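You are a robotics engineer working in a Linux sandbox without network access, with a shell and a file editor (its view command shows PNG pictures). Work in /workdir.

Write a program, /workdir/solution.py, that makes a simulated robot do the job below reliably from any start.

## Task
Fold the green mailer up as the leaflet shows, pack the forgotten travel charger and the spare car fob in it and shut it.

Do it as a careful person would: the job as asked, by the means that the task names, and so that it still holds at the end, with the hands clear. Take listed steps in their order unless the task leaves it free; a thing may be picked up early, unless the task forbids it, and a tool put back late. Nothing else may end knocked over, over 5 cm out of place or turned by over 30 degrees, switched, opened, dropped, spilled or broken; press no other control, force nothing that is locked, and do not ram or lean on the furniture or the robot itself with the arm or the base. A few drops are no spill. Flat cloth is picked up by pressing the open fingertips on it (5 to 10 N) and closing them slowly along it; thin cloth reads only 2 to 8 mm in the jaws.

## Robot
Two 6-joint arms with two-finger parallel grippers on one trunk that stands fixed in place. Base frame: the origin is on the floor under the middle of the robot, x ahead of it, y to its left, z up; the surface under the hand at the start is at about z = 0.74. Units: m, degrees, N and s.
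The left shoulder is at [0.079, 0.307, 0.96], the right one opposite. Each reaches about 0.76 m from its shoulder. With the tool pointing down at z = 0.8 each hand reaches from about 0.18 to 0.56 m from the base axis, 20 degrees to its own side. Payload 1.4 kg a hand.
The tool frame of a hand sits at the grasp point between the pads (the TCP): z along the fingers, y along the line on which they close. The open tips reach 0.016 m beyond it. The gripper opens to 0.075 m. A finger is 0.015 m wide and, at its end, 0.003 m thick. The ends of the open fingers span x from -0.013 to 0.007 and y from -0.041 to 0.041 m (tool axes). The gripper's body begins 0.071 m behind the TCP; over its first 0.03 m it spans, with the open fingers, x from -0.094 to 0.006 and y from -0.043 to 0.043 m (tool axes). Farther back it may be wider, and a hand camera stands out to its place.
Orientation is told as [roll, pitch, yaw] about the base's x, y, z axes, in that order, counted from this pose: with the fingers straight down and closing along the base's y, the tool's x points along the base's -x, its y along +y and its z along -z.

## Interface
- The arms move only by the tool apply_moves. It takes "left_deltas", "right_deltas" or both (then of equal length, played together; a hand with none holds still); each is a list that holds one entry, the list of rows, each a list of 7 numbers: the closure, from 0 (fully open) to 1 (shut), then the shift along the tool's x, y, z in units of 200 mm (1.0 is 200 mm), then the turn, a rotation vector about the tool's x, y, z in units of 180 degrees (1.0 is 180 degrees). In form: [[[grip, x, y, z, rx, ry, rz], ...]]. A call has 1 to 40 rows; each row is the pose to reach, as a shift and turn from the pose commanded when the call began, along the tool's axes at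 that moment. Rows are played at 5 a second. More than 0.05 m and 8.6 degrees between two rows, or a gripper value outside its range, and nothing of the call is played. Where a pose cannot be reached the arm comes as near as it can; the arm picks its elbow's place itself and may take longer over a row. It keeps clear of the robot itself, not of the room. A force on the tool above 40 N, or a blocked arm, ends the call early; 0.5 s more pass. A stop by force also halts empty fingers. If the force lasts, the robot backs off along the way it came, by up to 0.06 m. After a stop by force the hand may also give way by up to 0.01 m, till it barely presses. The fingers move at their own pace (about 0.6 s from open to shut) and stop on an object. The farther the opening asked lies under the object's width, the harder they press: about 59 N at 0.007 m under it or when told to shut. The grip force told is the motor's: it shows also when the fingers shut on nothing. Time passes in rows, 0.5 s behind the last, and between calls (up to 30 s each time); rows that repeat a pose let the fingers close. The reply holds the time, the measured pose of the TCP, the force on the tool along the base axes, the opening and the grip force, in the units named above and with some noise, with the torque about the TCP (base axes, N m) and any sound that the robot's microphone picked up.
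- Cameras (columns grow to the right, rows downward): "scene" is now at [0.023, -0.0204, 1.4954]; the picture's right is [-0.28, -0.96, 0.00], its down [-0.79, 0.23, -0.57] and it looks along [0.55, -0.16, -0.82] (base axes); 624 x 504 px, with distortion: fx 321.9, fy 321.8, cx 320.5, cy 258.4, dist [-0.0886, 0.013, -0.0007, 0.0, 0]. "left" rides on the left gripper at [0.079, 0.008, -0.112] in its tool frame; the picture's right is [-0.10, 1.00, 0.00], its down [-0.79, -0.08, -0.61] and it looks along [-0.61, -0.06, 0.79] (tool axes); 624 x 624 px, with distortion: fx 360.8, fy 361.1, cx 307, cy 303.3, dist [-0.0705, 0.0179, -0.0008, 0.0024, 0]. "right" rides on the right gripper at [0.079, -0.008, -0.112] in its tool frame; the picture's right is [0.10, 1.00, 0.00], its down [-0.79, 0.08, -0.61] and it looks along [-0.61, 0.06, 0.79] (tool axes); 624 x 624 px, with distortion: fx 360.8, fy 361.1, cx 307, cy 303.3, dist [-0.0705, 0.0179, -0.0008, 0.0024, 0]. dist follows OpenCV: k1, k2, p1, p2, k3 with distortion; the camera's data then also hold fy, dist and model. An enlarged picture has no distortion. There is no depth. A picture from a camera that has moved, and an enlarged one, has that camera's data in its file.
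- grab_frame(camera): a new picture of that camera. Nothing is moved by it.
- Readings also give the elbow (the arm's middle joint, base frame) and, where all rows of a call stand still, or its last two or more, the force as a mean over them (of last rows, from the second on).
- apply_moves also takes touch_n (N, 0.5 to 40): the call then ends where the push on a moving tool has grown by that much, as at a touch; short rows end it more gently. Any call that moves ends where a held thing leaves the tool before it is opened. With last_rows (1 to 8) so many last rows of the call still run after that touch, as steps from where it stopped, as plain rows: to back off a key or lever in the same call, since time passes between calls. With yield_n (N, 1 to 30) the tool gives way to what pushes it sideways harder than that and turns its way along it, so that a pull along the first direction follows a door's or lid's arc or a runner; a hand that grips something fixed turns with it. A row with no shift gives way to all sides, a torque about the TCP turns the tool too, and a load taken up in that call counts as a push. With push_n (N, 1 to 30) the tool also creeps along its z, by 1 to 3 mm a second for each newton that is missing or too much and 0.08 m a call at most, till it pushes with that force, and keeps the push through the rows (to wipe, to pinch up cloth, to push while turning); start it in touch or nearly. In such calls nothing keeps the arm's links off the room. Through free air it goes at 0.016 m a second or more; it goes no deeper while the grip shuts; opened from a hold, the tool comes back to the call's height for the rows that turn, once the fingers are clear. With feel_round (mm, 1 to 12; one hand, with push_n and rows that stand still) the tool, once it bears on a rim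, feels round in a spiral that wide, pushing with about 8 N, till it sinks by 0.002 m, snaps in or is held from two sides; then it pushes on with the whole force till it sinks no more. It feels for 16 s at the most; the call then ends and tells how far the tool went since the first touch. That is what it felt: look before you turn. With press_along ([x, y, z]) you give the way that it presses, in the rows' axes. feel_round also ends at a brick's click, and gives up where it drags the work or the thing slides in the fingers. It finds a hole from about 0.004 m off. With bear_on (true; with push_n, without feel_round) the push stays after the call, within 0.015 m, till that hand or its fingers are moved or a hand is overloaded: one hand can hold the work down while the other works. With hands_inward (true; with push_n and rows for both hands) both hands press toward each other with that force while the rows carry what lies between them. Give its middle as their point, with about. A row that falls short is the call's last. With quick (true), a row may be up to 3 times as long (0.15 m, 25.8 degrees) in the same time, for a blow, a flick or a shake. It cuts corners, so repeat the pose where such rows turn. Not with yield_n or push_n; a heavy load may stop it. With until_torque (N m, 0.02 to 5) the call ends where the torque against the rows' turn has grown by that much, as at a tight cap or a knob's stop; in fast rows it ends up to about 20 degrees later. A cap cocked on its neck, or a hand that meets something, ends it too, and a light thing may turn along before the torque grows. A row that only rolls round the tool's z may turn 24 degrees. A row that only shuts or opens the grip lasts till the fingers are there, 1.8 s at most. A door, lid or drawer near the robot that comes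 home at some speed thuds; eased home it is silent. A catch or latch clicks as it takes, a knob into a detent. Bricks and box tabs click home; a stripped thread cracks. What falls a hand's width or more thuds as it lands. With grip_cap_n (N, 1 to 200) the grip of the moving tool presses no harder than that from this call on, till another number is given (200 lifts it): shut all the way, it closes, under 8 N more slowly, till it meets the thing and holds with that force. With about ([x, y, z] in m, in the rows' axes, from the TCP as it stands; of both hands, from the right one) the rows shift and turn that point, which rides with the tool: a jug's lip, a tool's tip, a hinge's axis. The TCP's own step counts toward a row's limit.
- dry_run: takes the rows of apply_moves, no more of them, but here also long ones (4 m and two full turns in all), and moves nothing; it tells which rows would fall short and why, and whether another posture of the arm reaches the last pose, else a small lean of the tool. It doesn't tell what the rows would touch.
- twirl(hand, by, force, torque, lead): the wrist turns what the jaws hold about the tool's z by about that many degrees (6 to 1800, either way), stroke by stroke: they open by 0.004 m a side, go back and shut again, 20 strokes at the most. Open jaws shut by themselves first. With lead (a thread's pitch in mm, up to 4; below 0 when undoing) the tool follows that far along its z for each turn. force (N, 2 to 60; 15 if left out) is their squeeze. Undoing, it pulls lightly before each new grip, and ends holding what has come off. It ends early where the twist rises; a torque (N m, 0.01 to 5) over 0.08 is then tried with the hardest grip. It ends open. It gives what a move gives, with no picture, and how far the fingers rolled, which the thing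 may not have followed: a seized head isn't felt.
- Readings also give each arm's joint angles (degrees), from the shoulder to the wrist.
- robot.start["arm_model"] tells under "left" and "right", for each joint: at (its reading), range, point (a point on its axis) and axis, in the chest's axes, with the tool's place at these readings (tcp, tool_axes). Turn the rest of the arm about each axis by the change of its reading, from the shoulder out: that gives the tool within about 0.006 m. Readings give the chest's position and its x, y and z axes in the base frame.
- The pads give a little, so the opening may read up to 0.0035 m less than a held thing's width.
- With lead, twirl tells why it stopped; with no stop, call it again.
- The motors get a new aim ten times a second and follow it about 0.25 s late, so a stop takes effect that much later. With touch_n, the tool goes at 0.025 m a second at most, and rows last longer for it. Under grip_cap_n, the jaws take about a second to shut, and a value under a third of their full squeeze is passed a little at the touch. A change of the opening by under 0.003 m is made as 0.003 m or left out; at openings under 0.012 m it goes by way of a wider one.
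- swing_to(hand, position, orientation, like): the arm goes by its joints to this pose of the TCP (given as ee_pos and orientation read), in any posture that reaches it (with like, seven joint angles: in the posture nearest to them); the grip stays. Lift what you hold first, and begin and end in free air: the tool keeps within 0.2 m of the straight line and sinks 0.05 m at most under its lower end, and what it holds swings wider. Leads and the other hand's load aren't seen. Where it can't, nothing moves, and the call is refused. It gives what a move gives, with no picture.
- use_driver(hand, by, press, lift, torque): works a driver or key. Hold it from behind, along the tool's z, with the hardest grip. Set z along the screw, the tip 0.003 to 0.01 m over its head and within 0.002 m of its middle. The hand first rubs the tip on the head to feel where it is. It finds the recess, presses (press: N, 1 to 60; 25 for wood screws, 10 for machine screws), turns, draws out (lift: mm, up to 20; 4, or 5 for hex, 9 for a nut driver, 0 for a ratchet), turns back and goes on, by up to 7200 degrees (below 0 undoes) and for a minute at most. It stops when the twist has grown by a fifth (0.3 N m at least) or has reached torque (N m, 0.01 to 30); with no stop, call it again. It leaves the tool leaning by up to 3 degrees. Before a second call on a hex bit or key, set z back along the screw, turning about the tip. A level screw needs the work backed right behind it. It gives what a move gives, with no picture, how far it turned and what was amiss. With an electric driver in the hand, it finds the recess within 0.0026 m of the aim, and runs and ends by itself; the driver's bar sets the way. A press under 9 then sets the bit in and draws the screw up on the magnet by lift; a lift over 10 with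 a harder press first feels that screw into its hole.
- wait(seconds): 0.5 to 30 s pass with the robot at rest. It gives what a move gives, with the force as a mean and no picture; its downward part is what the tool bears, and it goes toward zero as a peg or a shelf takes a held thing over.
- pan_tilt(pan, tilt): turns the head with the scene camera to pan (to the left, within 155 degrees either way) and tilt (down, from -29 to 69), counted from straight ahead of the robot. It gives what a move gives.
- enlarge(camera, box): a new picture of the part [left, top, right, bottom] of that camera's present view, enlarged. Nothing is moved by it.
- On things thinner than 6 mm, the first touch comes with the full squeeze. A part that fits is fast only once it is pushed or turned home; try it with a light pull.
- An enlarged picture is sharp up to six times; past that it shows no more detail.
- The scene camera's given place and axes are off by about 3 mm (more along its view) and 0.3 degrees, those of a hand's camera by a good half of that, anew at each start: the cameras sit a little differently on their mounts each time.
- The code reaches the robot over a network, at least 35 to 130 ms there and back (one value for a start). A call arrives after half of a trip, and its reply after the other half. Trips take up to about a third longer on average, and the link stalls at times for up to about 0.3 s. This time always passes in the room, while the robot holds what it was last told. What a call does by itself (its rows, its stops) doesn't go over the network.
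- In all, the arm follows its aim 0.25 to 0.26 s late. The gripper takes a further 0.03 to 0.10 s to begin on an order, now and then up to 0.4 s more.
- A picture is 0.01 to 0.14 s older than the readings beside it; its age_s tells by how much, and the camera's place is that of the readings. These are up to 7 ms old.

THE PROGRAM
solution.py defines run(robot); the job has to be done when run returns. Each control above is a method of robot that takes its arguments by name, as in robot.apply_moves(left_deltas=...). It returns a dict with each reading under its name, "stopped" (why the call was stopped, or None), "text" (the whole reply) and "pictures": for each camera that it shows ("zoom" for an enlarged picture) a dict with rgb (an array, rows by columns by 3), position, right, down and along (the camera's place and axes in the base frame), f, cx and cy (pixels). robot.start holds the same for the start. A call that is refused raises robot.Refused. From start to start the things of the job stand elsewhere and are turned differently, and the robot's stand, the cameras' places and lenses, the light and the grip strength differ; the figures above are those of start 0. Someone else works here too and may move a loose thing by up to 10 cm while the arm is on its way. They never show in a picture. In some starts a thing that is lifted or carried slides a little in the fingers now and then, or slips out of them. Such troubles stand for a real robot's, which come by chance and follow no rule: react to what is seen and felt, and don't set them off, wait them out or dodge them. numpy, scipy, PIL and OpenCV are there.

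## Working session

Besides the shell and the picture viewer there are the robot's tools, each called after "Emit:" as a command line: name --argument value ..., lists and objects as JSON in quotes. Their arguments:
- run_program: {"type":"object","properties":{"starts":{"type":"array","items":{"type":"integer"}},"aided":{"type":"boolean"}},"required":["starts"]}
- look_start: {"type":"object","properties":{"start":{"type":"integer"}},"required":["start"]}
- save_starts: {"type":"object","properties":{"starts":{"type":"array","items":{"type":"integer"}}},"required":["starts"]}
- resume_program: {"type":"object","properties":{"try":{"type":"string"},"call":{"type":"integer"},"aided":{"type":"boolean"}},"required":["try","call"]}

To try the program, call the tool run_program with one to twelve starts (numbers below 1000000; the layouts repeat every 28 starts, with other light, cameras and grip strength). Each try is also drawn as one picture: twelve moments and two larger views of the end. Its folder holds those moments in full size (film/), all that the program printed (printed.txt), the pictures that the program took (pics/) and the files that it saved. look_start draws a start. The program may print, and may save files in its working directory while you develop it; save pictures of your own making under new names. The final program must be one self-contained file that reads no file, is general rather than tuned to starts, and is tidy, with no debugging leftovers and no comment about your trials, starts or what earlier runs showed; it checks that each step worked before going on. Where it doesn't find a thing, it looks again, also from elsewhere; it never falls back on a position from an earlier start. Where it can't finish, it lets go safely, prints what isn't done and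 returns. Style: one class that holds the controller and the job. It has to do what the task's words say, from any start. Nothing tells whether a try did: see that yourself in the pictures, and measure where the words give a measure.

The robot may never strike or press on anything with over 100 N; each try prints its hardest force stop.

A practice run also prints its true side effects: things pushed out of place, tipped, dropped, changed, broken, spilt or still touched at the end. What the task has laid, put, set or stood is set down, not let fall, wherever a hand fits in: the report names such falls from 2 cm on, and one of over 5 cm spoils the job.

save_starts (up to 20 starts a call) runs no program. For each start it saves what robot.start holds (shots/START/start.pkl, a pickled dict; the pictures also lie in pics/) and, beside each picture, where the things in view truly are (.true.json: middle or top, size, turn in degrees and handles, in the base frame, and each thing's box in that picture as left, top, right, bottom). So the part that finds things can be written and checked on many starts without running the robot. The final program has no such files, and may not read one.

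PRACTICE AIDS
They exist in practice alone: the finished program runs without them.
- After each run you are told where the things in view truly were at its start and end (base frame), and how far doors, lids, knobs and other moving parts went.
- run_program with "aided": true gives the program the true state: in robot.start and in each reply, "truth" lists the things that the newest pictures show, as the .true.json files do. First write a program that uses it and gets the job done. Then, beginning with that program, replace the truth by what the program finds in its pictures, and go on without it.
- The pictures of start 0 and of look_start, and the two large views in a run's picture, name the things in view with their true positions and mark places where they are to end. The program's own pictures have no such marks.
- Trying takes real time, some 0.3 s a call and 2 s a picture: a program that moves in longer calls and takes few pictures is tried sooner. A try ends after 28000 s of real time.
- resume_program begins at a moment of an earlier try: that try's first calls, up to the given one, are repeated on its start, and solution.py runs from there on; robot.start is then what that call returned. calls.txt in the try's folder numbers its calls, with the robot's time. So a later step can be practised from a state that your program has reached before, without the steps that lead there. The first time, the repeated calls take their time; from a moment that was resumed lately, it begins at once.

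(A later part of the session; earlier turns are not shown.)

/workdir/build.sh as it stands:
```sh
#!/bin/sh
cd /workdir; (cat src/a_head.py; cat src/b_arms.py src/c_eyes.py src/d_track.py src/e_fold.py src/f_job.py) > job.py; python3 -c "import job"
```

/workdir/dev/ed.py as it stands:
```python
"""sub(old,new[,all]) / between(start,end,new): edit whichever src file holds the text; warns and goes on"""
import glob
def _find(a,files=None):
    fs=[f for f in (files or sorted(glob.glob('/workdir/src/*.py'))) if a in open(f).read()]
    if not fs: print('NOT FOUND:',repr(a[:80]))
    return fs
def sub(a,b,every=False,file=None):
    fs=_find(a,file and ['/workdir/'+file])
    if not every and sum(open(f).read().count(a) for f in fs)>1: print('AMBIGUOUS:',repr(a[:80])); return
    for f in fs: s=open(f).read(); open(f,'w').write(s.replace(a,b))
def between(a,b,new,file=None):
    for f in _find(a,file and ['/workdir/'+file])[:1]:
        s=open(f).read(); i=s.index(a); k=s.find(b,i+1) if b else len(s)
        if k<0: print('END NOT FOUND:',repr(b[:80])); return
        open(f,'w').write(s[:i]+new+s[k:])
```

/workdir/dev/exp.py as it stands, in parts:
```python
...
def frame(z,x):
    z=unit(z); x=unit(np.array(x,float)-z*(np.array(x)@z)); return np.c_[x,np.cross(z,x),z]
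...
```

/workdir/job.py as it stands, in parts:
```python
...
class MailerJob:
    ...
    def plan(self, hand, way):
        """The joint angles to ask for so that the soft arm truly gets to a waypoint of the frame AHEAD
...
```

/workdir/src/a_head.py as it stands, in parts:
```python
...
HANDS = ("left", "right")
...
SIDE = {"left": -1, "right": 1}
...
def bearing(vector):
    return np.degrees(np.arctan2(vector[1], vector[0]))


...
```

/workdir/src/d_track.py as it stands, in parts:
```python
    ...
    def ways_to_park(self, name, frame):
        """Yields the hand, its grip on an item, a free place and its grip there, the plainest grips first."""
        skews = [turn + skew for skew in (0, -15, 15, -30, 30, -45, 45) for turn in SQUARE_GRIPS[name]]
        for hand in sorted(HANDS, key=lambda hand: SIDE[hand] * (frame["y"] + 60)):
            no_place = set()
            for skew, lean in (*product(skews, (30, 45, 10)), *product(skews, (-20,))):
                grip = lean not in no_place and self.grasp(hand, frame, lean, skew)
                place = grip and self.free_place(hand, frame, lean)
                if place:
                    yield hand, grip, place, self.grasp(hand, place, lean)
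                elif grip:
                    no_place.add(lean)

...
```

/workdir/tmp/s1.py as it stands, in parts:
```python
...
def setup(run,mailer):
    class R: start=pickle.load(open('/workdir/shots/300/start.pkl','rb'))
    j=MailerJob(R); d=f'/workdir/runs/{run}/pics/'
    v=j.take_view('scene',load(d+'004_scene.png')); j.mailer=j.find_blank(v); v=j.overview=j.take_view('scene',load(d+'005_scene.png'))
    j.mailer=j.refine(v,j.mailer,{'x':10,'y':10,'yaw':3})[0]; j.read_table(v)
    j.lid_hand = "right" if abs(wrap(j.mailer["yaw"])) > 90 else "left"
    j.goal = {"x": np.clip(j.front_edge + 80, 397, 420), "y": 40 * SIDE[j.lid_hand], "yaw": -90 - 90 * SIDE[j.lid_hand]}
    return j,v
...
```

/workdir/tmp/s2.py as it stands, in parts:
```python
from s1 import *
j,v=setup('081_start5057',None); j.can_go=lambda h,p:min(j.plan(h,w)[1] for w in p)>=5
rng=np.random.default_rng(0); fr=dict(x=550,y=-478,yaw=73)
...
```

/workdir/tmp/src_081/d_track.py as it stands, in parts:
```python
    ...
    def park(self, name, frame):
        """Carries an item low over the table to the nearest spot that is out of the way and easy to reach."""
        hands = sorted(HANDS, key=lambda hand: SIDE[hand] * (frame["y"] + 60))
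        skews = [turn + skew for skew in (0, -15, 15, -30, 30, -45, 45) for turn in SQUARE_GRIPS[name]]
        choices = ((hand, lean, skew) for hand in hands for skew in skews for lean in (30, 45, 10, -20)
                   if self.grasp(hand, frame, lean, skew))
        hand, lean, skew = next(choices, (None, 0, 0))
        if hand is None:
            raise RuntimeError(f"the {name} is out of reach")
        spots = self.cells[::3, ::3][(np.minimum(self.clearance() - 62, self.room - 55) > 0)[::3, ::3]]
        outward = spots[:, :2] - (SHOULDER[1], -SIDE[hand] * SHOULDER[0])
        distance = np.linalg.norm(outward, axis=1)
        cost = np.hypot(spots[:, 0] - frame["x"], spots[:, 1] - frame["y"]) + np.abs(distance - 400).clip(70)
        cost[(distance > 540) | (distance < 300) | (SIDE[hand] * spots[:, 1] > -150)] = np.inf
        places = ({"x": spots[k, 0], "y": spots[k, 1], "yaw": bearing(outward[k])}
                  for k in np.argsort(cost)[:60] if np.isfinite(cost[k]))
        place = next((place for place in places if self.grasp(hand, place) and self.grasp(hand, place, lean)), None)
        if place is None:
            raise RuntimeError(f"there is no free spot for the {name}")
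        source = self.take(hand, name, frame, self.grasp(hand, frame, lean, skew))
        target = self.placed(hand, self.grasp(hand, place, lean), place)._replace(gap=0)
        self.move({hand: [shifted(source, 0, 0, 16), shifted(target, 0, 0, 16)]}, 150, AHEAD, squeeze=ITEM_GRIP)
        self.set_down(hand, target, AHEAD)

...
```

```bash
cd /workdir && cat src/b_arms.py
```

```text
class MailerJob:
    """The two-arm controller, the eyes and the steps of the job."""

    def __init__(self, robot):
        self.robot = robot
        self.reading = robot.start
        self.arms = {hand: self.arm_model(robot.start, hand) for hand in HANDS}
        self.command = {hand: (*self.read_pose(hand), OPEN) for hand in HANDS}
        self.posture = {hand: self.arms[hand]["at"] for hand in HANDS}
        self.errors = {hand: np.zeros(15) for hand in HANDS}  # joints, stand, camera shift and turn
        self.sightings = {hand: [] for hand in HANDS}
        self.held = None  # the Hold by which one hand keeps the mailer in place for the other
        self.loads = {}  # hand -> the waypoint at which it took the item that it carries
        self.failed_grips = {hand: [] for hand in HANDS}  # waypoints at which taking an item did not work
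        self.clicks = 0
        self.wood = {}
        self.marks = self.edge_marks()
        grid = np.meshgrid(np.arange(100, 900, 4.0), np.arange(-720, 720, 4.0), indexing="ij")
        self.cells = np.dstack([*grid, np.full_like(grid[0], TABLE)])
        self.overview = self.room = self.front_edge = self.back_limit = None
        self.mailer = self.goal = self.lid_hand = None
        self.rolled = set()  # the sides whose inner wall has been rolled in
        self.fixed = set()  # the creases that are out of sight and no longer move
        self.lid_pressed = False  # whether pressing it home is the last thing that was done to the lid

    # ------------------------------------------------------------------ arms

    def call(self, name, **arguments):
        try:
            reply = getattr(self.robot, name)(**arguments)
        except self.robot.Refused as refusal:
            raise RuntimeError(f"{name} was refused: {refusal}") from None
        if "left_ee_pos" in reply:
            self.reading = reply
        for line in reply.get("text", "").splitlines():
            if line.startswith("heard"):
                self.clicks += line.count("click")
        return reply

    @staticmethod
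    def arm_model(start, hand):
        model = start["arm_model"][hand]
        chest_axes, chest = np.array(start["chest axes"]), vec(*start["chest position"])
        limits = np.array(model["range"], float)[JOINTS]
        limits[2, 1] -= 7  # a fully folded elbow brings the forearm onto the upper arm
        return {
            "at": np.array(model["at"])[JOINTS],
            "limits": limits,
            "points": 1000 * (np.array(model["point"])[JOINTS] @ chest_axes + chest),
            "axes": unit(np.array(model["axis"])[JOINTS] @ chest_axes),
            "tcp": 1000 * (model["tcp"] @ chest_axes + chest),
            "tool": Rotation.from_matrix((model["tool_axes"] @ chest_axes).T).as_matrix(),
        }

    def forward(self, hand, joints):
        """The TCP, the tool's axes and the Jacobian (per radian) at these joint angles."""
        arm = self.arms[hand]
        turn, shift, points, axes = np.eye(3), np.zeros(3), [], []
        for point, axis, change in zip(arm["points"], arm["axes"], joints - arm["at"]):
            points.append(turn @ point + shift)
            axes.append(turn @ axis)
            step = spin(axis, change)
            shift, turn = shift + turn @ (point - step @ point), turn @ step
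        tcp = turn @ arm["tcp"] + shift
        return tcp, turn @ arm["tool"], np.hstack([np.cross(axes, tcp - np.array(points)), axes]).T

    def inverse(self, hand, tcp, axes):
        """Joint angles for a pose, and how many degrees they keep from their limits (below 0: out of reach)."""
        weights = vec(1, 1, 1, 200, 200, 200)
        limits = self.arms[hand]["limits"]
        for joints in (self.posture[hand], vec(0, 30, 85, 40, 90, 0)):
            for _ in range(40):
                reached, reached_axes, jacobian = self.forward(hand, joints)
                miss = weights * np.r_[tcp - reached, np.radians(turn_of(axes @ reached_axes.T))]
                if np.linalg.norm(miss) < 0.02:
                    break
                jacobian = weights[:, None] * jacobian
                step = np.degrees(np.linalg.solve(jacobian.T @ jacobian + 10 * np.eye(6), jacobian.T @ miss))
                joints = joints + step * min(1, 20 / np.abs(step).max())
            margin = min((joints - limits[:, 0]).min(), (limits[:, 1] - joints).min())
            if np.linalg.norm(miss) < 1 and margin > -10:
                return joints, margin
        return joints, -99

    def read_pose(self, hand):
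        axes = Rotation.from_euler("xyz", self.reading[f"{hand}_orientation"], degrees=True).as_matrix()
        return 1000 * vec(*self.reading[f"{hand}_ee_pos"]), axes * (-1, 1, -1)

    def read_joints(self, hand):
        return self.inverse(hand, *self.read_pose(hand))[0]

    def width(self, hand):
        return 1000 * self.reading[f"{hand}_grip_width"]

    def site(self):
        """The mailer's frame, turned by quarter turns so that v points away from the robot."""
        return dict(self.mailer, yaw=(self.mailer["yaw"] + 45) % 90 - 135)

    def placed(self, hand, way, frame=None):
        """A waypoint of a frame (the site's if none is given), told in the frame AHEAD."""
        frame = frame or self.site()
        turn = spin(UP, SIDE[hand] * wrap(frame["yaw"] + 90))
        return way._replace(at=turn @ way.at + (-SIDE[hand] * frame["y"], frame["x"], 0),
                            axes=turn @ way.axes, force=turn @ way.force)

    def plan(self, hand, way):
        """The joint angles to ask for so that the soft arm truly gets to a waypoint of the frame AHEAD
        and pushes as told there, and their margin to the limits."""
        way, to_base = mirrored(way) if hand == "left" else way, spin(UP, -90)
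        axes, force = to_base @ way.axes, to_base @ way.force
        lever, errors = axes @ way.point, self.errors[hand]
        joints, margin = self.inverse(hand, to_base @ way.at + TABLE * UP - lever - errors[6:9], axes)
        torques = self.forward(hand, joints)[2].T @ np.r_[force, np.cross(lever, force)]
        joints = joints - errors[:6] + np.degrees(torques / STIFFNESS)
        limits = self.arms[hand]["limits"]
        return joints, margin if margin == -99 else min((joints - limits[:, 0]).min(),
                                                        (limits[:, 1] - joints).min())

    def joints_for(self, hand, way):
        """The joint angles for a waypoint of the frame AHEAD. At the end of its reach the hand leans a little."""
        axis = unit(np.cross(SHOULDER - way.at, way.axes[:, 2]))
        for lean in (0, 4, -4, 8, -8, 12, -12, 16):
            joints, margin = self.plan(hand, way._replace(axes=spin(axis, lean) @ way.axes))
            if margin > 1:
                return joints
        raise RuntimeError(f"the {hand} hand cannot reach a place on its path")

    def where(self, hand, point=(0, 0, TIP), frame=None):
        """The waypoint at which the hand truly is."""
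        errors, to_ahead = self.errors[hand], spin(UP, 90)
        tcp, axes, _ = self.forward(hand, self.read_joints(hand) + errors[:6])
        point = vec(*point) * (1, SIDE[hand], 1)
        way = Way(to_ahead @ (tcp + errors[6:9] + axes @ point - TABLE * UP), to_ahead @ axes,
                  self.command[hand][2], point)
        way = mirrored(way) if hand == "left" else way
        origin = self.placed(hand, Way(np.zeros(3), np.eye(3)), frame)
        return way._replace(at=(way.at - origin.at) @ origin.axes, axes=origin.axes.T @ way.axes)

    def move(self, paths, speed=180, frame=None, **manner):
        """Runs the hands' paths together, waypoint for waypoint."""
        goals = {}
        for hand, path in paths.items():
            goals[hand] = []
            for way in path + path[-1:] * (max(map(len, paths.values())) - len(path)):
                joints = self.posture[hand] = self.joints_for(hand, self.placed(hand, way, frame))
                goals[hand].append((*self.forward(hand, joints)[:2], way.gap))
        self.play(goals, speed, **manner)

    def rows_through(self, goals, speed, glide):
        """Cuts the way through commanded poses (TCP, axes, gap) into rows. The jaws go to each pose's gap
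        at once, or on the way there with `glide`."""
        rows = {hand: [self.command[hand]] for hand in goals}
        for leg in zip(*goals.values()):
            starts = [rows[hand][-1] for hand in goals]
            turns = [turn_of(start[1].T @ goal[1]) for start, goal in zip(starts, leg)]
            count = int(np.ceil(max(1, *(np.linalg.norm(turn) / min(8, speed / 10) for turn in turns),
                                    *(5 * np.linalg.norm(goal[0] - start[0]) / speed
                                      for start, goal in zip(starts, leg)))))
            for hand, start, goal, turn in zip(goals, starts, leg, turns):
                rows[hand] += [(start[0] + share * (goal[0] - start[0]), start[1] @ spin(turn, share),
                                start[2] + (share if glide else 1) * (goal[2] - start[2]))
                               for share in np.arange(1, count + 1) / count]
        return {hand: rows[hand][1:] for hand in goals}

    def deltas(self, rows, count):
        """The first rows of each hand in the form that the robot takes."""
        arguments = {}
        for hand in rows:
            origin, axes, _ = self.command[hand]
            arguments[f"{hand}_deltas"] = [[
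                np.r_[np.clip(1 - gap / OPEN, 0, 1), (tcp - origin) @ axes / 200,
                      turn_of(axes.T @ turn) / 180].tolist() for tcp, turn, gap in rows[hand][:count]]]
        return arguments

    def play(self, goals, speed, squeeze=FULL_GRIP, glide=False, partly=False):
        """Moves through commanded poses as far as they are in reach; with `partly` that is enough. Card that
        was caught between the fingers and comes free stops a call, but not the move."""
        rows, freed = self.rows_through(goals, speed, glide), 0
        while any(rows.values()):
            short = re.findall(r"fall short: rows? (\d+)", self.call("dry_run", **self.deltas(rows, 40))["text"])
            count = min(map(int, short), default=41) - 1
            stop = count and self.call("apply_moves", grip_cap_n=squeeze, **self.deltas(rows, count))["stopped"]
            if stop:
                row = int(re.search(r"row (\d+)|$", stop)[1] or count) - 1
                self.command.update({hand: (*self.read_pose(hand), rows[hand][row][2]) for hand in rows})
                freed += 1
                if "left the tool" not in stop or self.loads or freed > 3:
                    raise RuntimeError(f"a move was cut short: {stop}")
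                rows = self.rows_through({hand: rows[hand][row:] for hand in rows}, speed, glide)
                continue
            if count:
                self.command.update({hand: rows[hand][:count][-1] for hand in rows})
                rows = {hand: rows[hand][count:] for hand in rows}
            if short:
                if partly:
                    return
                raise RuntimeError("a pose on the way is out of reach")

    def wait(self, seconds):
        self.call("wait", seconds=seconds)

    def feel_table(self, hand, way):
        """Takes the height at which a fingertip bears on the table as that waypoint's true height."""
        self.errors[hand][8] -= np.clip(self.where(hand, way.point).at[2] - way.at[2], -6, 6)

    def stand_by(self, *hands, camera=0):
        """Brings hands that are in free air beside the mailer, out of the camera's way."""
        way = Way(vec(270, 375, 175), tool(camera, 30 + camera / 4.5))
        self.move({hand: [way] for hand in hands or HANDS}, 230, AHEAD)

    def rest(self):
        """Brings both hands from free air to the sides, so that the whole table is in view."""
        self.move(dict.fromkeys(HANDS, [REST]), 230, AHEAD)

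    def settle(self, hand):
        """Swings a hand to its rest, which also makes the commanded pose known exactly."""
        joints = self.posture[hand] = self.plan(hand, REST)[0]
        tcp, axes, _ = self.forward(hand, joints)
        orientation = Rotation.from_matrix(axes * (-1, 1, -1)).as_euler("xyz", degrees=True)
        self.call("swing_to", hand=hand, position=(tcp / 1000).tolist(), orientation=orientation.tolist(),
                  like=np.insert(joints, 2, 0).tolist())
        self.command[hand] = (tcp, axes, self.command[hand][2])

    def put_back(self, hand):
        """Sets an item that is still in the hand down where it was taken."""
        source, here = self.loads[hand], self.where(hand, frame=AHEAD)
        if self.width(hand) > 25:
            rise = 100 - here.at[2] if here.at[2] > 40 or here.at[0] < 120 else 0
            try:
                path = [shifted(here, 0, 0, rise), shifted(source, 0, 0, 16 + rise)]
                self.move({hand: path}, 150, AHEAD, squeeze=ITEM_GRIP)
                self.set_down(hand, source, AHEAD)
            except RuntimeError as trouble:
                print(f"while putting an item back, {trouble}")
        self.loads.pop(hand, None)

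    def retreat(self, hand):
        """Takes the load off a hand, opens it, and draws it back along its fingers, up and aside."""
        def go(*poses):
            try:
                self.play({hand: poses}, 150, squeeze=LIGHT_GRIP, partly=True)
            except RuntimeError as trouble:
                print(f"while drawing back, {trouble}")
            return self.command[hand][0]

        (tcp, axes), gap = self.read_pose(hand), self.command[hand][2]
        go((tcp, axes, gap), (tcp, axes, gap))
        if gap < self.width(hand) - 1:
            gap = min(OPEN, self.width(hand) + 25)
        go(*[(tcp, axes, gap)] * 3)
        if abs(tcp[1]) < 250 or tcp[2] < TABLE + 160:
            x, y, z = go((tcp - 70 * axes[:, 2], axes, gap))
            x, y, z = go((vec(min(x, 430), y, max(z, TABLE + (275 if abs(y) < 190 else 130))), axes, gap))
            go((vec(max(x, 350), -SIDE[hand] * max(280, -SIDE[hand] * y), z), axes, gap))

    def withdraw(self):
        """Lets go and takes both hands, from wherever they are, back to their rest; a holding hand goes last."""
        hands = (OTHER[self.held.hand], self.held.hand) if self.held else HANDS
        self.held = None
        for hand in hands:
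            if hand in self.loads:
                self.put_back(hand)
            self.retreat(hand)
            self.settle(hand)

    # ------------------------------------------------------------------ calibration

    def true_camera(self, hand, errors, joints, mount):
        """Place and axes (as rows) of a hand's camera, given its nominal mount in the tool's frame."""
        tcp, axes, _ = self.forward(hand, joints + errors[:6])
        return (tcp + errors[6:9] + axes @ (mount[0] + errors[9:12]),
                mount[1] @ (axes @ spin(errors[12:])).T)

    def hand_view(self, hand):
        """A picture of a hand's camera with the place that it truly has, as far as that is known."""
        picture = self.call("grab_frame", camera=hand)["pictures"][hand]
        tcp, axes = self.read_pose(hand)
        joints = self.read_joints(hand)
        mount = ((1000 * vec(*picture["position"]) - tcp) @ axes,
                 np.array([picture["right"], picture["down"], picture["along"]]) @ axes)
        place, rows = self.true_camera(hand, self.errors[hand], joints, mount)
        picture = dict(picture, position=place / 1000, right=rows[0], down=rows[1], along=rows[2])
        return dict(self.take_view(hand, picture), joints=joints, mount=mount)

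    def sight_blank(self, hand):
        """Works out from the flat mailer where a hand's camera is, and notes that."""
        view = self.hand_view(hand)
        state = {**self.mailer, **dict.fromkeys(CAMERA_SHIFT + CAMERA_TURN, 0.0)}
        if len(self.sightings[hand]) < 3:
            state = self.scan(view, state, {**dict.fromkeys(CAMERA_TURN, (-10, 10)),
                                            **dict.fromkeys(CAMERA_SHIFT, (-25, 25))})
        spread = {**dict.fromkeys(CAMERA_SHIFT, 20), **dict.fromkeys(CAMERA_TURN, 6)}
        for _ in range(2):
            state, covariance, support = self.refine(view, state, spread)
        if sum(support.values()) > 60:
            seen = self.adjusted(view, state)
            noise = covariance + np.diag(np.repeat([1.2, 0.3], 3) ** 2)
            self.sightings[hand].append((view["joints"], view["mount"], seen["place"], seen["axes"],
                                         np.linalg.inv(np.linalg.cholesky(noise))))

    def fit_errors(self, hand):
        """Fits the arm's errors to all sightings. Returns each sighting's misfit in units of its noise."""
        spread = np.repeat([2.5, 3.0, 6.0, 1.5, 0.2], 3)

        def misses(scaled):
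            parts = []
            for joints, mount, place, axes, weight in self.sightings[hand]:
                model_place, model_axes = self.true_camera(hand, scaled * spread, joints, mount)
                parts.append(weight @ np.r_[place - model_place, turn_of(axes.T @ model_axes)])
            return np.concatenate(parts + [scaled])

        fit = least_squares(misses, self.errors[hand] / spread, loss="soft_l1", f_scale=2)
        self.errors[hand] = fit.x * spread
        return np.sqrt(np.mean(fit.fun[:-15].reshape(-1, 6) ** 2, axis=1))

    def calibrate(self, poses):
        """Shows the flat mailer to both hand cameras from these poses and learns the arms' errors."""
        frame = dict(AHEAD, y=np.clip(self.mailer["y"], -90, 50))
        before, known = self.mailer, ({hand: self.sightings[hand][:] for hand in HANDS}, dict(self.errors))
        for u, v, z, *attitude in poses:
            self.move(dict.fromkeys(HANDS, [Way(vec(u, v, z), tool(*attitude))] * 3), 230, frame)
            for hand in HANDS:
                self.sight_blank(hand)
                if self.sightings[hand]:
                    self.fit_errors(hand)
        self.stand_by(camera=-90)
        self.look()
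        if any(np.greater(self.apart(before), (4, 1.5))):
            self.sightings, self.errors = known
            raise RuntimeError("the mailer has been moved")
        for hand in HANDS:
            if self.sightings[hand]:
                misfit = self.fit_errors(hand)
                self.sightings[hand] = [s for s, m in zip(self.sightings[hand], misfit) if m < 2.5]
            if len(self.sightings[hand]) < 4:
                raise RuntimeError(f"the {hand} hand's camera did not make out the mailer")
            self.fit_errors(hand)
```

```bash
cd /workdir && cat > tmp/s3.py <<'X'
from s1 import *
import time
j,v=setup('081_start5057',None)
cnt=[0]
def cg(h,p):
    ok=min(j.plan(h,w)[1] for w in p)>=5
    cnt[0]+=ok
    return ok
j.can_go=cg
rng=np.random.default_rng(0); fr=dict(x=550,y=-478,yaw=73)
def show(name,fr):
    t0=time.time(); cnt[0]=0
    r=next(j.ways_to_park(name,fr),None)
    if r is None: return f'NONE {time.time()-t0:.1f}s'
    h,g,p,lg=r
    return f"{h[0]} cam{bearing(g.axes[:,0]):.0f} lean{np.degrees(np.arccos(-g.axes[2,2]))*np.sign(g.axes[2,0]*-1 if False else 1):.0f} -> ({p['x']:.0f},{p['y']:.0f}) {time.time()-t0:.1f}s n{cnt[0]}"
for t in range(8):
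    j.errors['right'][:6]=rng.normal(size=6)*(t>0)*np.repeat([1.5,3],3)
    print(show('fob',fr))
j.errors['right'][:6]=0
for x,y in ((600,-480),(640,-400),(680,-300),(700,-100),(660,0),(650,300),(560,450),(234,326),(200,350),(250,-200),(250,0),(230,-450)):
    print(x,y,[show('fob',dict(x=x,y=y,yaw=a)) for a in (0,45,90,135)])
X
cd tmp && python3 s3.py
```

```text
r cam165 lean30 -> (544,-480) 0.4s n4
r cam165 lean45 -> (544,-480) 0.5s n4
r cam165 lean30 -> (544,-480) 0.4s n4
r cam165 lean30 -> (544,-480) 0.3s n4
r cam165 lean30 -> (544,-480) 0.3s n4
r cam165 lean30 -> (544,-480) 0.4s n4
r cam165 lean30 -> (544,-480) 0.4s n4
r cam165 lean30 -> (544,-480) 0.4s n4
600 -480 ['r cam180 lean30 -> (568,-468) 0.0s n4', 'r cam180 lean45 -> (568,-468) 0.2s n4', 'r cam15 lean30 -> (568,-468) 1.4s n4', 'r cam0 lean30 -> (568,-468) 0.1s n4']
640 -400 ['r cam180 lean30 -> (592,-420) 0.1s n4', 'r cam180 lean45 -> (592,-420) 0.2s n4', 'r cam30 lean45 -> (592,-420) 3.1s n4', 'r cam0 lean30 -> (592,-420) 0.0s n4']
680 -300 ['r cam180 lean30 -> (592,-420) 0.0s n4', 'r cam180 lean45 -> (592,-420) 0.3s n4', 'r cam135 lean45 -> (592,-420) 4.0s n4', 'r cam0 lean45 -> (592,-420) 0.3s n4']
700 -100 ['r cam180 lean45 -> (592,-420) 0.3s n4', 'r cam165 lean45 -> (592,-420) 1.0s n4', 'NONE 13.7s', 'r cam45 lean45 -> (592,-420) 4.7s n4']
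660 0 ['l cam0 lean45 -> (604,264) 0.3s n4', 'l cam45 lean45 -> (604,264) 5.0s n4', 'l cam135 lean45 -> (604,264) 3.9s n4', 'l cam180 lean45 -> (604,264) 0.3s n4']
650 300 ['l cam0 lean30 -> (616,300) 0.0s n4', 'l cam0 lean30 -> (616,300) 0.1s n4', 'l cam150 lean45 -> (616,300) 2.6s n4', 'l cam180 lean30 -> (616,300) 0.1s n4']
560 450 ['l cam0 lean30 -> (592,432) 0.1s n4', 'l cam0 lean30 -> (592,432) 0.0s n4', 'l cam0 lean30 -> (592,432) 0.1s n4', 'l cam180 lean30 -> (592,432) 0.1s n4']
234 326 ['NONE 9.1s', 'l cam-45 lean30 -> (592,324) 4.3s n5', 'l cam0 lean30 -> (592,324) 0.1s n4', 'l cam-150 lean30 -> (592,324) 4.3s n5']
200 350 ['NONE 4.5s', 'r cam-135 lean45 -> (400,-480) 6.8s n5', 'r cam180 lean45 -> (400,-480) 4.6s n5', 'r cam150 lean45 -> (400,-480) 5.5s n5']
250 -200 ['r cam-45 lean10 -> (400,-480) 0.7s n4', 'r cam-165 lean10 -> (400,-480) 0.4s n4', 'r cam180 lean30 -> (400,-480) 0.1s n4', 'r cam180 lean10 -> (400,-480) 0.1s n4']
250 0 ['l cam150 lean30 -> (592,276) 4.4s n5', 'l cam180 lean30 -> (592,276) 0.1s n4', 'l cam180 lean30 -> (592,276) 0.0s n4', 'l cam-150 lean30 -> (592,276) 4.2s n5']
230 -450 ['r cam30 lean10 -> (400,-480) 0.5s n4', 'r cam0 lean10 -> (400,-480) 0.1s n4', 'r cam0 lean30 -> (400,-480) 0.1s n4', 'r cam-30 lean10 -> (400,-480) 0.4s n4']
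```

```bash
cd /workdir && python3 dev/fake.py 1,17,13 2>&1 | tail -30
```

```text
  1 raise the front wall [7/13] arms tip/fin 18@12
  1 raise the front wall [8/7] arms tip/fin 23@0
The mailer is folded, packed and shut.
1 t509 edge 332.0 802.0 (8, 'raise the back wall', 6) ['take cl cam90 lean30 at(629,214,74)', 'take fr cam180 lean30 at(567,-364,-41)']
  17 clear the charger out of the way [2/15] l:leaflet -16@12
  17 clear the charger out of the way [3/4] l:leaflet -20@2
  17 clear the charger out of the way [4/4] l:leaflet -26@3
  17 clear the charger out of the way [5/1] l:leaflet -3@0
  17 clear the charger out of the way [6/9] l:leaflet -3@0
  17 raise the front wall [7/13] arms tip/fin 18@12
  17 raise the front wall [8/7] arms tip/fin 23@0
The mailer is folded, packed and shut.
17 t543 edge 332.0 802.0 (8, 'clear the fob out of the way', 2) ['take cl cam90 lean45 at(638,25,28)', 'parked [616. 252.]', 'take fr cam165 lean30 at(550,-478,73)', 'parked [ 532. -468.]', 'take cl cam180 lean30 at(616,252,-186)', 'take fr cam0 lean30 at(532,-468,-200)']
  13 raise the front wall [7/13] arms fin/tip 20@12
  13 raise the front wall [8/7] arms fin/tip 24@0
The mailer is folded, packed and shut.
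13 t512 edge 196.0 666.0 (8, 'raise the back wall', 6) ['take fr cam180 lean30 at(528,-344,-66)', 'parked [ 568. -336.]', 'take cl cam-90 lean30 at(268,414,-12)', 'take fr cam0 lean30 at(568,-336,-183)']
```

```bash
cd /workdir && PYTHONPATH=dev python3 - <<'X'
from ed import *
sub('''        for hand in sorted(HANDS, key=lambda hand: SIDE[hand] * (frame["y"] + 60)):
            no_place = set()
''','''        hands = sorted(HANDS, key=lambda hand: SIDE[hand] * (frame["y"] + 60))
        for hand in hands if abs(frame["y"]) < 200 else hands[:1]:
            no_place = set()
''')
X
./build.sh; cd tmp; sed -e "s/081_start5057/070_start4045/" -e "s/^for t in range(8):/for t in range(0):/" -e "s/^for x,y in .*/for x,y in ((234,326),(225,350),(225,420),(225,250),(250,-200),(250,0),(230,-450),(230,-330),(280,-307)):/" s3.py > s4.py; python3 s4.py
```

```text
234 326 ['l cam0 lean20 -> (328,480) 1.0s n4', 'l cam-30 lean10 -> (352,480) 0.4s n4', 'l cam0 lean30 -> (352,480) 0.1s n4', 'l cam15 lean10 -> (352,480) 0.3s n4']
225 350 ['l cam0 lean20 -> (328,480) 1.0s n4', 'l cam-30 lean10 -> (352,480) 0.4s n4', 'l cam0 lean30 -> (352,480) 0.1s n4', 'l cam15 lean10 -> (352,480) 0.3s n4']
225 420 ['l cam-150 lean10 -> (316,492) 0.6s n4', 'l cam-30 lean10 -> (316,492) 0.4s n4', 'l cam0 lean10 -> (316,492) 0.1s n4', 'l cam0 lean10 -> (316,492) 0.1s n4']
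225 250 ['l cam0 lean20 -> (328,480) 1.1s n4', 'l cam165 lean10 -> (364,480) 0.2s n4', 'l cam180 lean10 -> (364,480) 0.1s n4', 'l cam-150 lean10 -> (364,480) 0.6s n4']
250 -200 ['r cam-45 lean10 -> (364,-480) 0.6s n4', 'r cam-165 lean10 -> (364,-480) 0.3s n4', 'r cam180 lean30 -> (364,-480) 0.1s n4', 'r cam180 lean10 -> (364,-480) 0.1s n4']
250 0 ['l cam165 lean10 -> (364,480) 0.2s n4', 'l cam180 lean30 -> (364,480) 0.1s n4', 'l cam180 lean30 -> (364,480) 0.1s n4', 'l cam-165 lean10 -> (364,480) 0.4s n4']
230 -450 ['r cam30 lean10 -> (316,-528) 0.5s n4', 'r cam0 lean10 -> (316,-528) 0.1s n4', 'r cam0 lean30 -> (316,-528) 0.1s n4', 'r cam-30 lean10 -> (316,-528) 0.4s n4']
230 -330 ['r cam180 lean20 -> (328,-480) 1.1s n4', 'r cam15 lean10 -> (352,-480) 0.4s n4', 'r cam0 lean30 -> (352,-480) 0.1s n4', 'r cam-30 lean10 -> (352,-480) 0.4s n4']
280 -307 ['r cam150 lean10 -> (364,-480) 0.5s n4', 'r cam180 lean10 -> (364,-480) 0.1s n4', 'r cam0 lean30 -> (364,-480) 0.1s n4', 'r cam0 lean10 -> (364,-480) 0.1s n4']
```

```bash
cd /workdir && ./build.sh; awk 'length>120' job.py; python3 -m pyflakes job.py 2>/dev/null; python3 dev/fake.py 17 2>&1 | tail -1 | cut -c1-200; cp job.py solution.py; cp -r src tmp/src_083
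```

```text
17 t543 edge 332.0 802.0 (8, 'clear the fob out of the way', 2) ['take cl cam90 lean45 at(638,25,28)', 'parked [616. 252.]', 'take fr cam165 lean30 at(550,-478,73)', 'parked [ 532. -468.]', 'take cl c
```

Emit:
run_program --starts '[6065,6048,6050,6052,6054,6056,6063,6066,6067,6068,6069,6070]'

```text
start 6065: the program ran to its end; ended at 716 s after 640 calls; force stops 0; side effects: none; picture: runs/083_start6065/film.png
truly, at the start (base frame, m): green mailer middle [0.456, -0.157, 0.741], turned -103.0 degrees; forgotten travel charger middle [0.638, 0.025, 0.75], turned 27.0 degrees; green mailer inside top [0.46, -0.158, 0.743], turned -103.0 degrees; spare car fob middle [0.55, -0.478, 0.748], turned 73.0 degrees; green mailer right front ear middle [0.341, -0.251, 0.741], turned to -0.0 degrees (shut 90.0, open 0.0); green mailer front wall middle [0.368, -0.136, 0.741], turned to 0.0 degrees (shut 90.0, open 0.0); green mailer right outer wall middle [0.426, -0.283, 0.741], turned to -0.0 degrees (shut 90.0, open 0.0); green mailer right wall top middle [0.418, -0.319, 0.741], turned to 0.0 degrees (shut 90.0, open 0.0); green mailer right inner wall middle [0.409, -0.354, 0.741], turned to 0.0 degrees (shut 90.0, open 0.0); green mailer right back ear middle [0.516, -0.293, 0.741], turned to 0.0 degrees (shut 90.0, open 0.0); green mailer left front ear middle [0.396, -0.021, 0.741], turned to -0.0 degrees (shut 90.0, open 0.0); green mailer back wall middle [0.545, -0.178, 0.741], turned to -0.0 degrees (shut 90.0, open 0.0); green mailer left outer wall middle [0.486, -0.03, 0.741], turned to -0.0 degrees (shut 90.0, open 0.0); green mailer right lid wing middle [0.606, -0.305, 0.741], turned to 0.0 degrees (shut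 90.0, open 0.0); green mailer left wall top middle [0.495, 0.006, 0.741], turned to 0.0 degrees (shut 90.0, open 0.0); green mailer left back ear middle [0.571, -0.062, 0.741], turned to 0.0 degrees (shut 90.0, open 0.0)
truly, at the end (base frame, m): green mailer middle [0.408, 0.006, 0.741], turned -93.0 degrees; forgotten travel charger middle [0.415, 0.036, 0.753], turned 87.0 degrees; green mailer left wall top middle [0.414, 0.099, 0.809], turned to 89.1 degrees (shut 90.0, open 0.0); green mailer left front ear middle [0.382, 0.101, 0.774], turned to 89.5 degrees (shut 90.0, open 0.0); green mailer right wall top middle [0.403, -0.087, 0.809], turned to 90.3 degrees (shut 90.0, open 0.0); green mailer left outer wall middle [0.414, 0.102, 0.775], turned to 89.6 degrees (shut 90.0, open 0.0)
truly, parts that move: green mailer right front ear turns from 90 (shut) to 0 (open) degrees: -0 at the start, -6.9 to 146.7 on the way, 89.5 at the end; green mailer front wall turns from 90 (shut) to 0 (open) degrees: 0 at the start, 0 to 138.4 on the way, 89.2 at the end; green mailer right outer wall turns from 90 (shut) to 0 (open) degrees: -0 at the start, -0.8 to 90.4 on the way, 89.6 at the end; green mailer right wall top turns from 90 (shut) to 0 (open) degrees: 0 at the start, -0.1 to 98.1 on the way, 90.3 at the end; green mailer right inner wall turns from 90 (shut) to 0 (open) degrees: 0 at the start, 0 to 108.1 on the way, 89.1 at the end; green mailer right back ear turns from 90 (shut) to 0 (open) degrees: 0 at the start, -7.3 to 162.9 on the way, 89.5 at the end; green mailer left front ear turns from 90 (shut) to 0 (open) degrees: -0 at the start, -6.9 to 145.8 on the way, 89.5 at the end; green mailer back wall turns from 90 (shut) to 0 (open) degrees: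 -0 at the start, -0 to 138.6 on the way, 91.1 at the end
clear the fob out of the way: the fob is no longer where it was seen
The mailer is folded, packed and shut.

start 6048: the program ran to its end; ended at 698 s after 637 calls; force stops 2, the hardest at 40 N; side effects: none; picture: runs/083_start6048/film.png
truly, at the start (base frame, m): green mailer middle [0.416, -0.114, 0.741], turned -106.0 degrees; forgotten travel charger middle [0.556, 0.12, 0.75], turned 128.0 degrees; green mailer inside top [0.419, -0.115, 0.743], turned -106.0 degrees; spare car fob middle [0.625, -0.394, 0.748], turned 17.0 degrees; green mailer right inner wall middle [0.36, -0.309, 0.741], turned to 0.0 degrees (shut 90.0, open 0.0); green mailer right wall top middle [0.37, -0.274, 0.741], turned to 0.0 degrees (shut 90.0, open 0.0); green mailer right outer wall middle [0.38, -0.239, 0.741], turned to -0.0 degrees (shut 90.0, open 0.0); green mailer right front ear middle [0.297, -0.203, 0.741], turned to -0.0 degrees (shut 90.0, open 0.0); green mailer left inner wall middle [0.471, 0.081, 0.741], turned to 0.0 degrees (shut 90.0, open 0.0); green mailer left front ear middle [0.362, 0.025, 0.741], turned to -0.0 degrees (shut 90.0, open 0.0); green mailer right back ear middle [0.469, -0.253, 0.741], turned to 0.0 degrees (shut 90.0, open 0.0); green mailer left wall top middle [0.461, 0.047, 0.741], turned to 0.0 degrees (shut 90.0, open 0.0)
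truly, at the end (base frame, m): green mailer middle [0.407, -0.001, 0.741], turned -95.0 degrees; forgotten travel charger middle [0.409, 0.029, 0.753], turned 175.0 degrees; green mailer right wall top middle [0.399, -0.094, 0.809], turned to 90.0 degrees (shut 90.0, open 0.0); green mailer left wall top middle [0.416, 0.092, 0.809], turned to 89.3 degrees (shut 90.0, open 0.0); green mailer right front ear middle [0.367, -0.091, 0.774], turned to 89.5 degrees (shut 90.0, open 0.0); green mailer right outer wall middle [0.399, -0.097, 0.775], turned to 89.6 degrees (shut 90.0, open 0.0); green mailer left front ear middle [0.384, 0.095, 0.774], turned to 89.5 degrees (shut 90.0, open 0.0); green mailer right inner wall middle [0.399, -0.09, 0.776], turned to 89.4 degrees (shut 90.0, open 0.0)
truly, parts that move: green mailer right inner wall turns from 90 (shut) to 0 (open) degrees: 0 at the start, 0 to 111.6 on the way, 89.4 at the end; green mailer right wall top turns from 90 (shut) to 0 (open) degrees: 0 at the start, -0.1 to 98.1 on the way, 90 at the end; green mailer right outer wall turns from 90 (shut) to 0 (open) degrees: -0 at the start, -0.1 to 90.4 on the way, 89.6 at the end; green mailer right front ear turns from 90 (shut) to 0 (open) degrees: -0 at the start, -11 to 148.2 on the way, 89.5 at the end; green mailer left inner wall turns from 90 (shut) to 0 (open) degrees: 0 at the start, 0 to 112.1 on the way, 90.1 at the end; green mailer left front ear turns from 90 (shut) to 0 (open) degrees: -0 at the start, -11 to 144.9 on the way, 89.5 at the end; green mailer right back ear turns from 90 (shut) to 0 (open) degrees: 0 at the start, -9.3 to 162.2 on the way, 89.5 at the end; green mailer left wall top turns from 90 (shut) to 0 (open) degrees: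 0 at the start, 0 to 90.7 on the way, 89.3 at the end
kink the front wall: a move was cut short: stopped in row 5 (left hand): the force on the tool passed its limit at 40 N (the readings are from after the stop); the commanded pose is now the measured one
kink the front wall: a move was cut short: stopped in row 3 (left hand): the force on the tool passed its limit at 40 N (the readings are from after the stop); the commanded pose is now the measured one
pack the charger: the charger is no longer where it was seen
The mailer is folded, packed and shut.

start 6050: the program ran to its end; ended at 696 s after 587 calls; force stops 0; side effects: none; picture: runs/083_start6050/film.png
truly, at the start (base frame, m): green mailer middle [0.442, -0.286, 0.741], turned 2.0 degrees; forgotten travel charger middle [0.364, 0.239, 0.75], turned -120.0 degrees; green mailer inside top [0.442, -0.282, 0.743], turned 2.0 degrees; spare car fob middle [0.404, -0.559, 0.748], turned 173.0 degrees; green mailer left lid wing middle [0.325, -0.11, 0.741], turned to 0.0 degrees (shut 90.0, open 0.0); green mailer tuck flap middle [0.431, -0.02, 0.741], turned to -0.0 degrees (shut 90.0, open 0.0); green mailer left front ear middle [0.327, -0.381, 0.741], turned to -0.0 degrees (shut 90.0, open 0.0); green mailer lid middle [0.434, -0.106, 0.741], turned to -0.0 degrees (shut 90.0, open 0.0); green mailer left back ear middle [0.32, -0.201, 0.741], turned to 0.0 degrees (shut 90.0, open 0.0); green mailer left wall top middle [0.275, -0.293, 0.741], turned to 0.0 degrees (shut 90.0, open 0.0); green mailer left outer wall middle [0.312, -0.292, 0.741], turned to -0.0 degrees (shut 90.0, open 0.0); green mailer left inner wall middle [0.239, -0.295, 0.741], turned to 0.0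 degrees (shut 90.0, open 0.0); green mailer front wall middle [0.446, -0.377, 0.741], turned to 0.0 degrees (shut 90.0, open 0.0); green mailer back wall middle [0.438, -0.195, 0.741], turned to -0.0 degrees (shut 90.0, open 0.0); green mailer right lid wing middle [0.544, -0.101, 0.741], turned to 0.0 degrees (shut 90.0, open 0.0); green mailer right front ear middle [0.564, -0.371, 0.741], turned to -0.0 degrees (shut 90.0, open 0.0)
truly, at the end (base frame, m): green mailer middle [0.389, 0.001, 0.741], turned -94.0 degrees; forgotten travel charger middle [0.392, 0.033, 0.753], turned 175.0 degrees; green mailer right wall top middle [0.382, -0.092, 0.809], turned to 89.6 degrees (shut 90.0, open 0.0); green mailer left wall top middle [0.396, 0.094, 0.809], turned to 90.2 degrees (shut 90.0, open 0.0); green mailer left front ear middle [0.364, 0.096, 0.774], turned to 89.5 degrees (shut 90.0, open 0.0); green mailer right outer wall middle [0.382, -0.096, 0.775], turned to 89.6 degrees (shut 90.0, open 0.0); green mailer right front ear middle [0.35, -0.09, 0.774], turned to 89.5 degrees (shut 90.0, open 0.0); green mailer left outer wall middle [0.396, 0.097, 0.775], turned to 89.6 degrees (shut 90.0, open 0.0); green mailer right inner wall middle [0.382, -0.088, 0.776], turned to 89.7 degrees (shut 90.0, open 0.0)
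truly, parts that move: green mailer left lid wing turns from 90 (shut) to 0 (open) degrees: 0 at the start, 0 to 163.5 on the way, 94.2 at the end; green mailer tuck flap turns from 90 (shut) to 0 (open) degrees: -0 at the start, -0 to 124.8 on the way, 88.4 at the end; green mailer left front ear turns from 90 (shut) to 0 (open) degrees: -0 at the start, -7.5 to 148.4 on the way, 89.5 at the end; green mailer lid turns from 90 (shut) to 0 (open) degrees: -0 at the start, -2.1 to 91.3 on the way, 91.3 at the end; green mailer left back ear turns from 90 (shut) to 0 (open) degrees: 0 at the start, -8.9 to 167.2 on the way, 89.5 at the end; green mailer left wall top turns from 90 (shut) to 0 (open) degrees: 0 at the start, 0 to 98.9 on the way, 90.2 at the end; green mailer left outer wall turns from 90 (shut) to 0 (open) degrees: -0 at the start, -0 to 90.4 on the way, 89.6 at the end; green mailer left inner wall turns from 90 (shut) to 0 (open) degrees: 0 at the start, 0 to 108.8 on the way, 89.2 at the end
The mailer is folded, packed and shut.

start 6052: the program ran to its end; ended at 330 s after 326 calls; force stops 0; side effects: none; picture: runs/083_start6052/film.png
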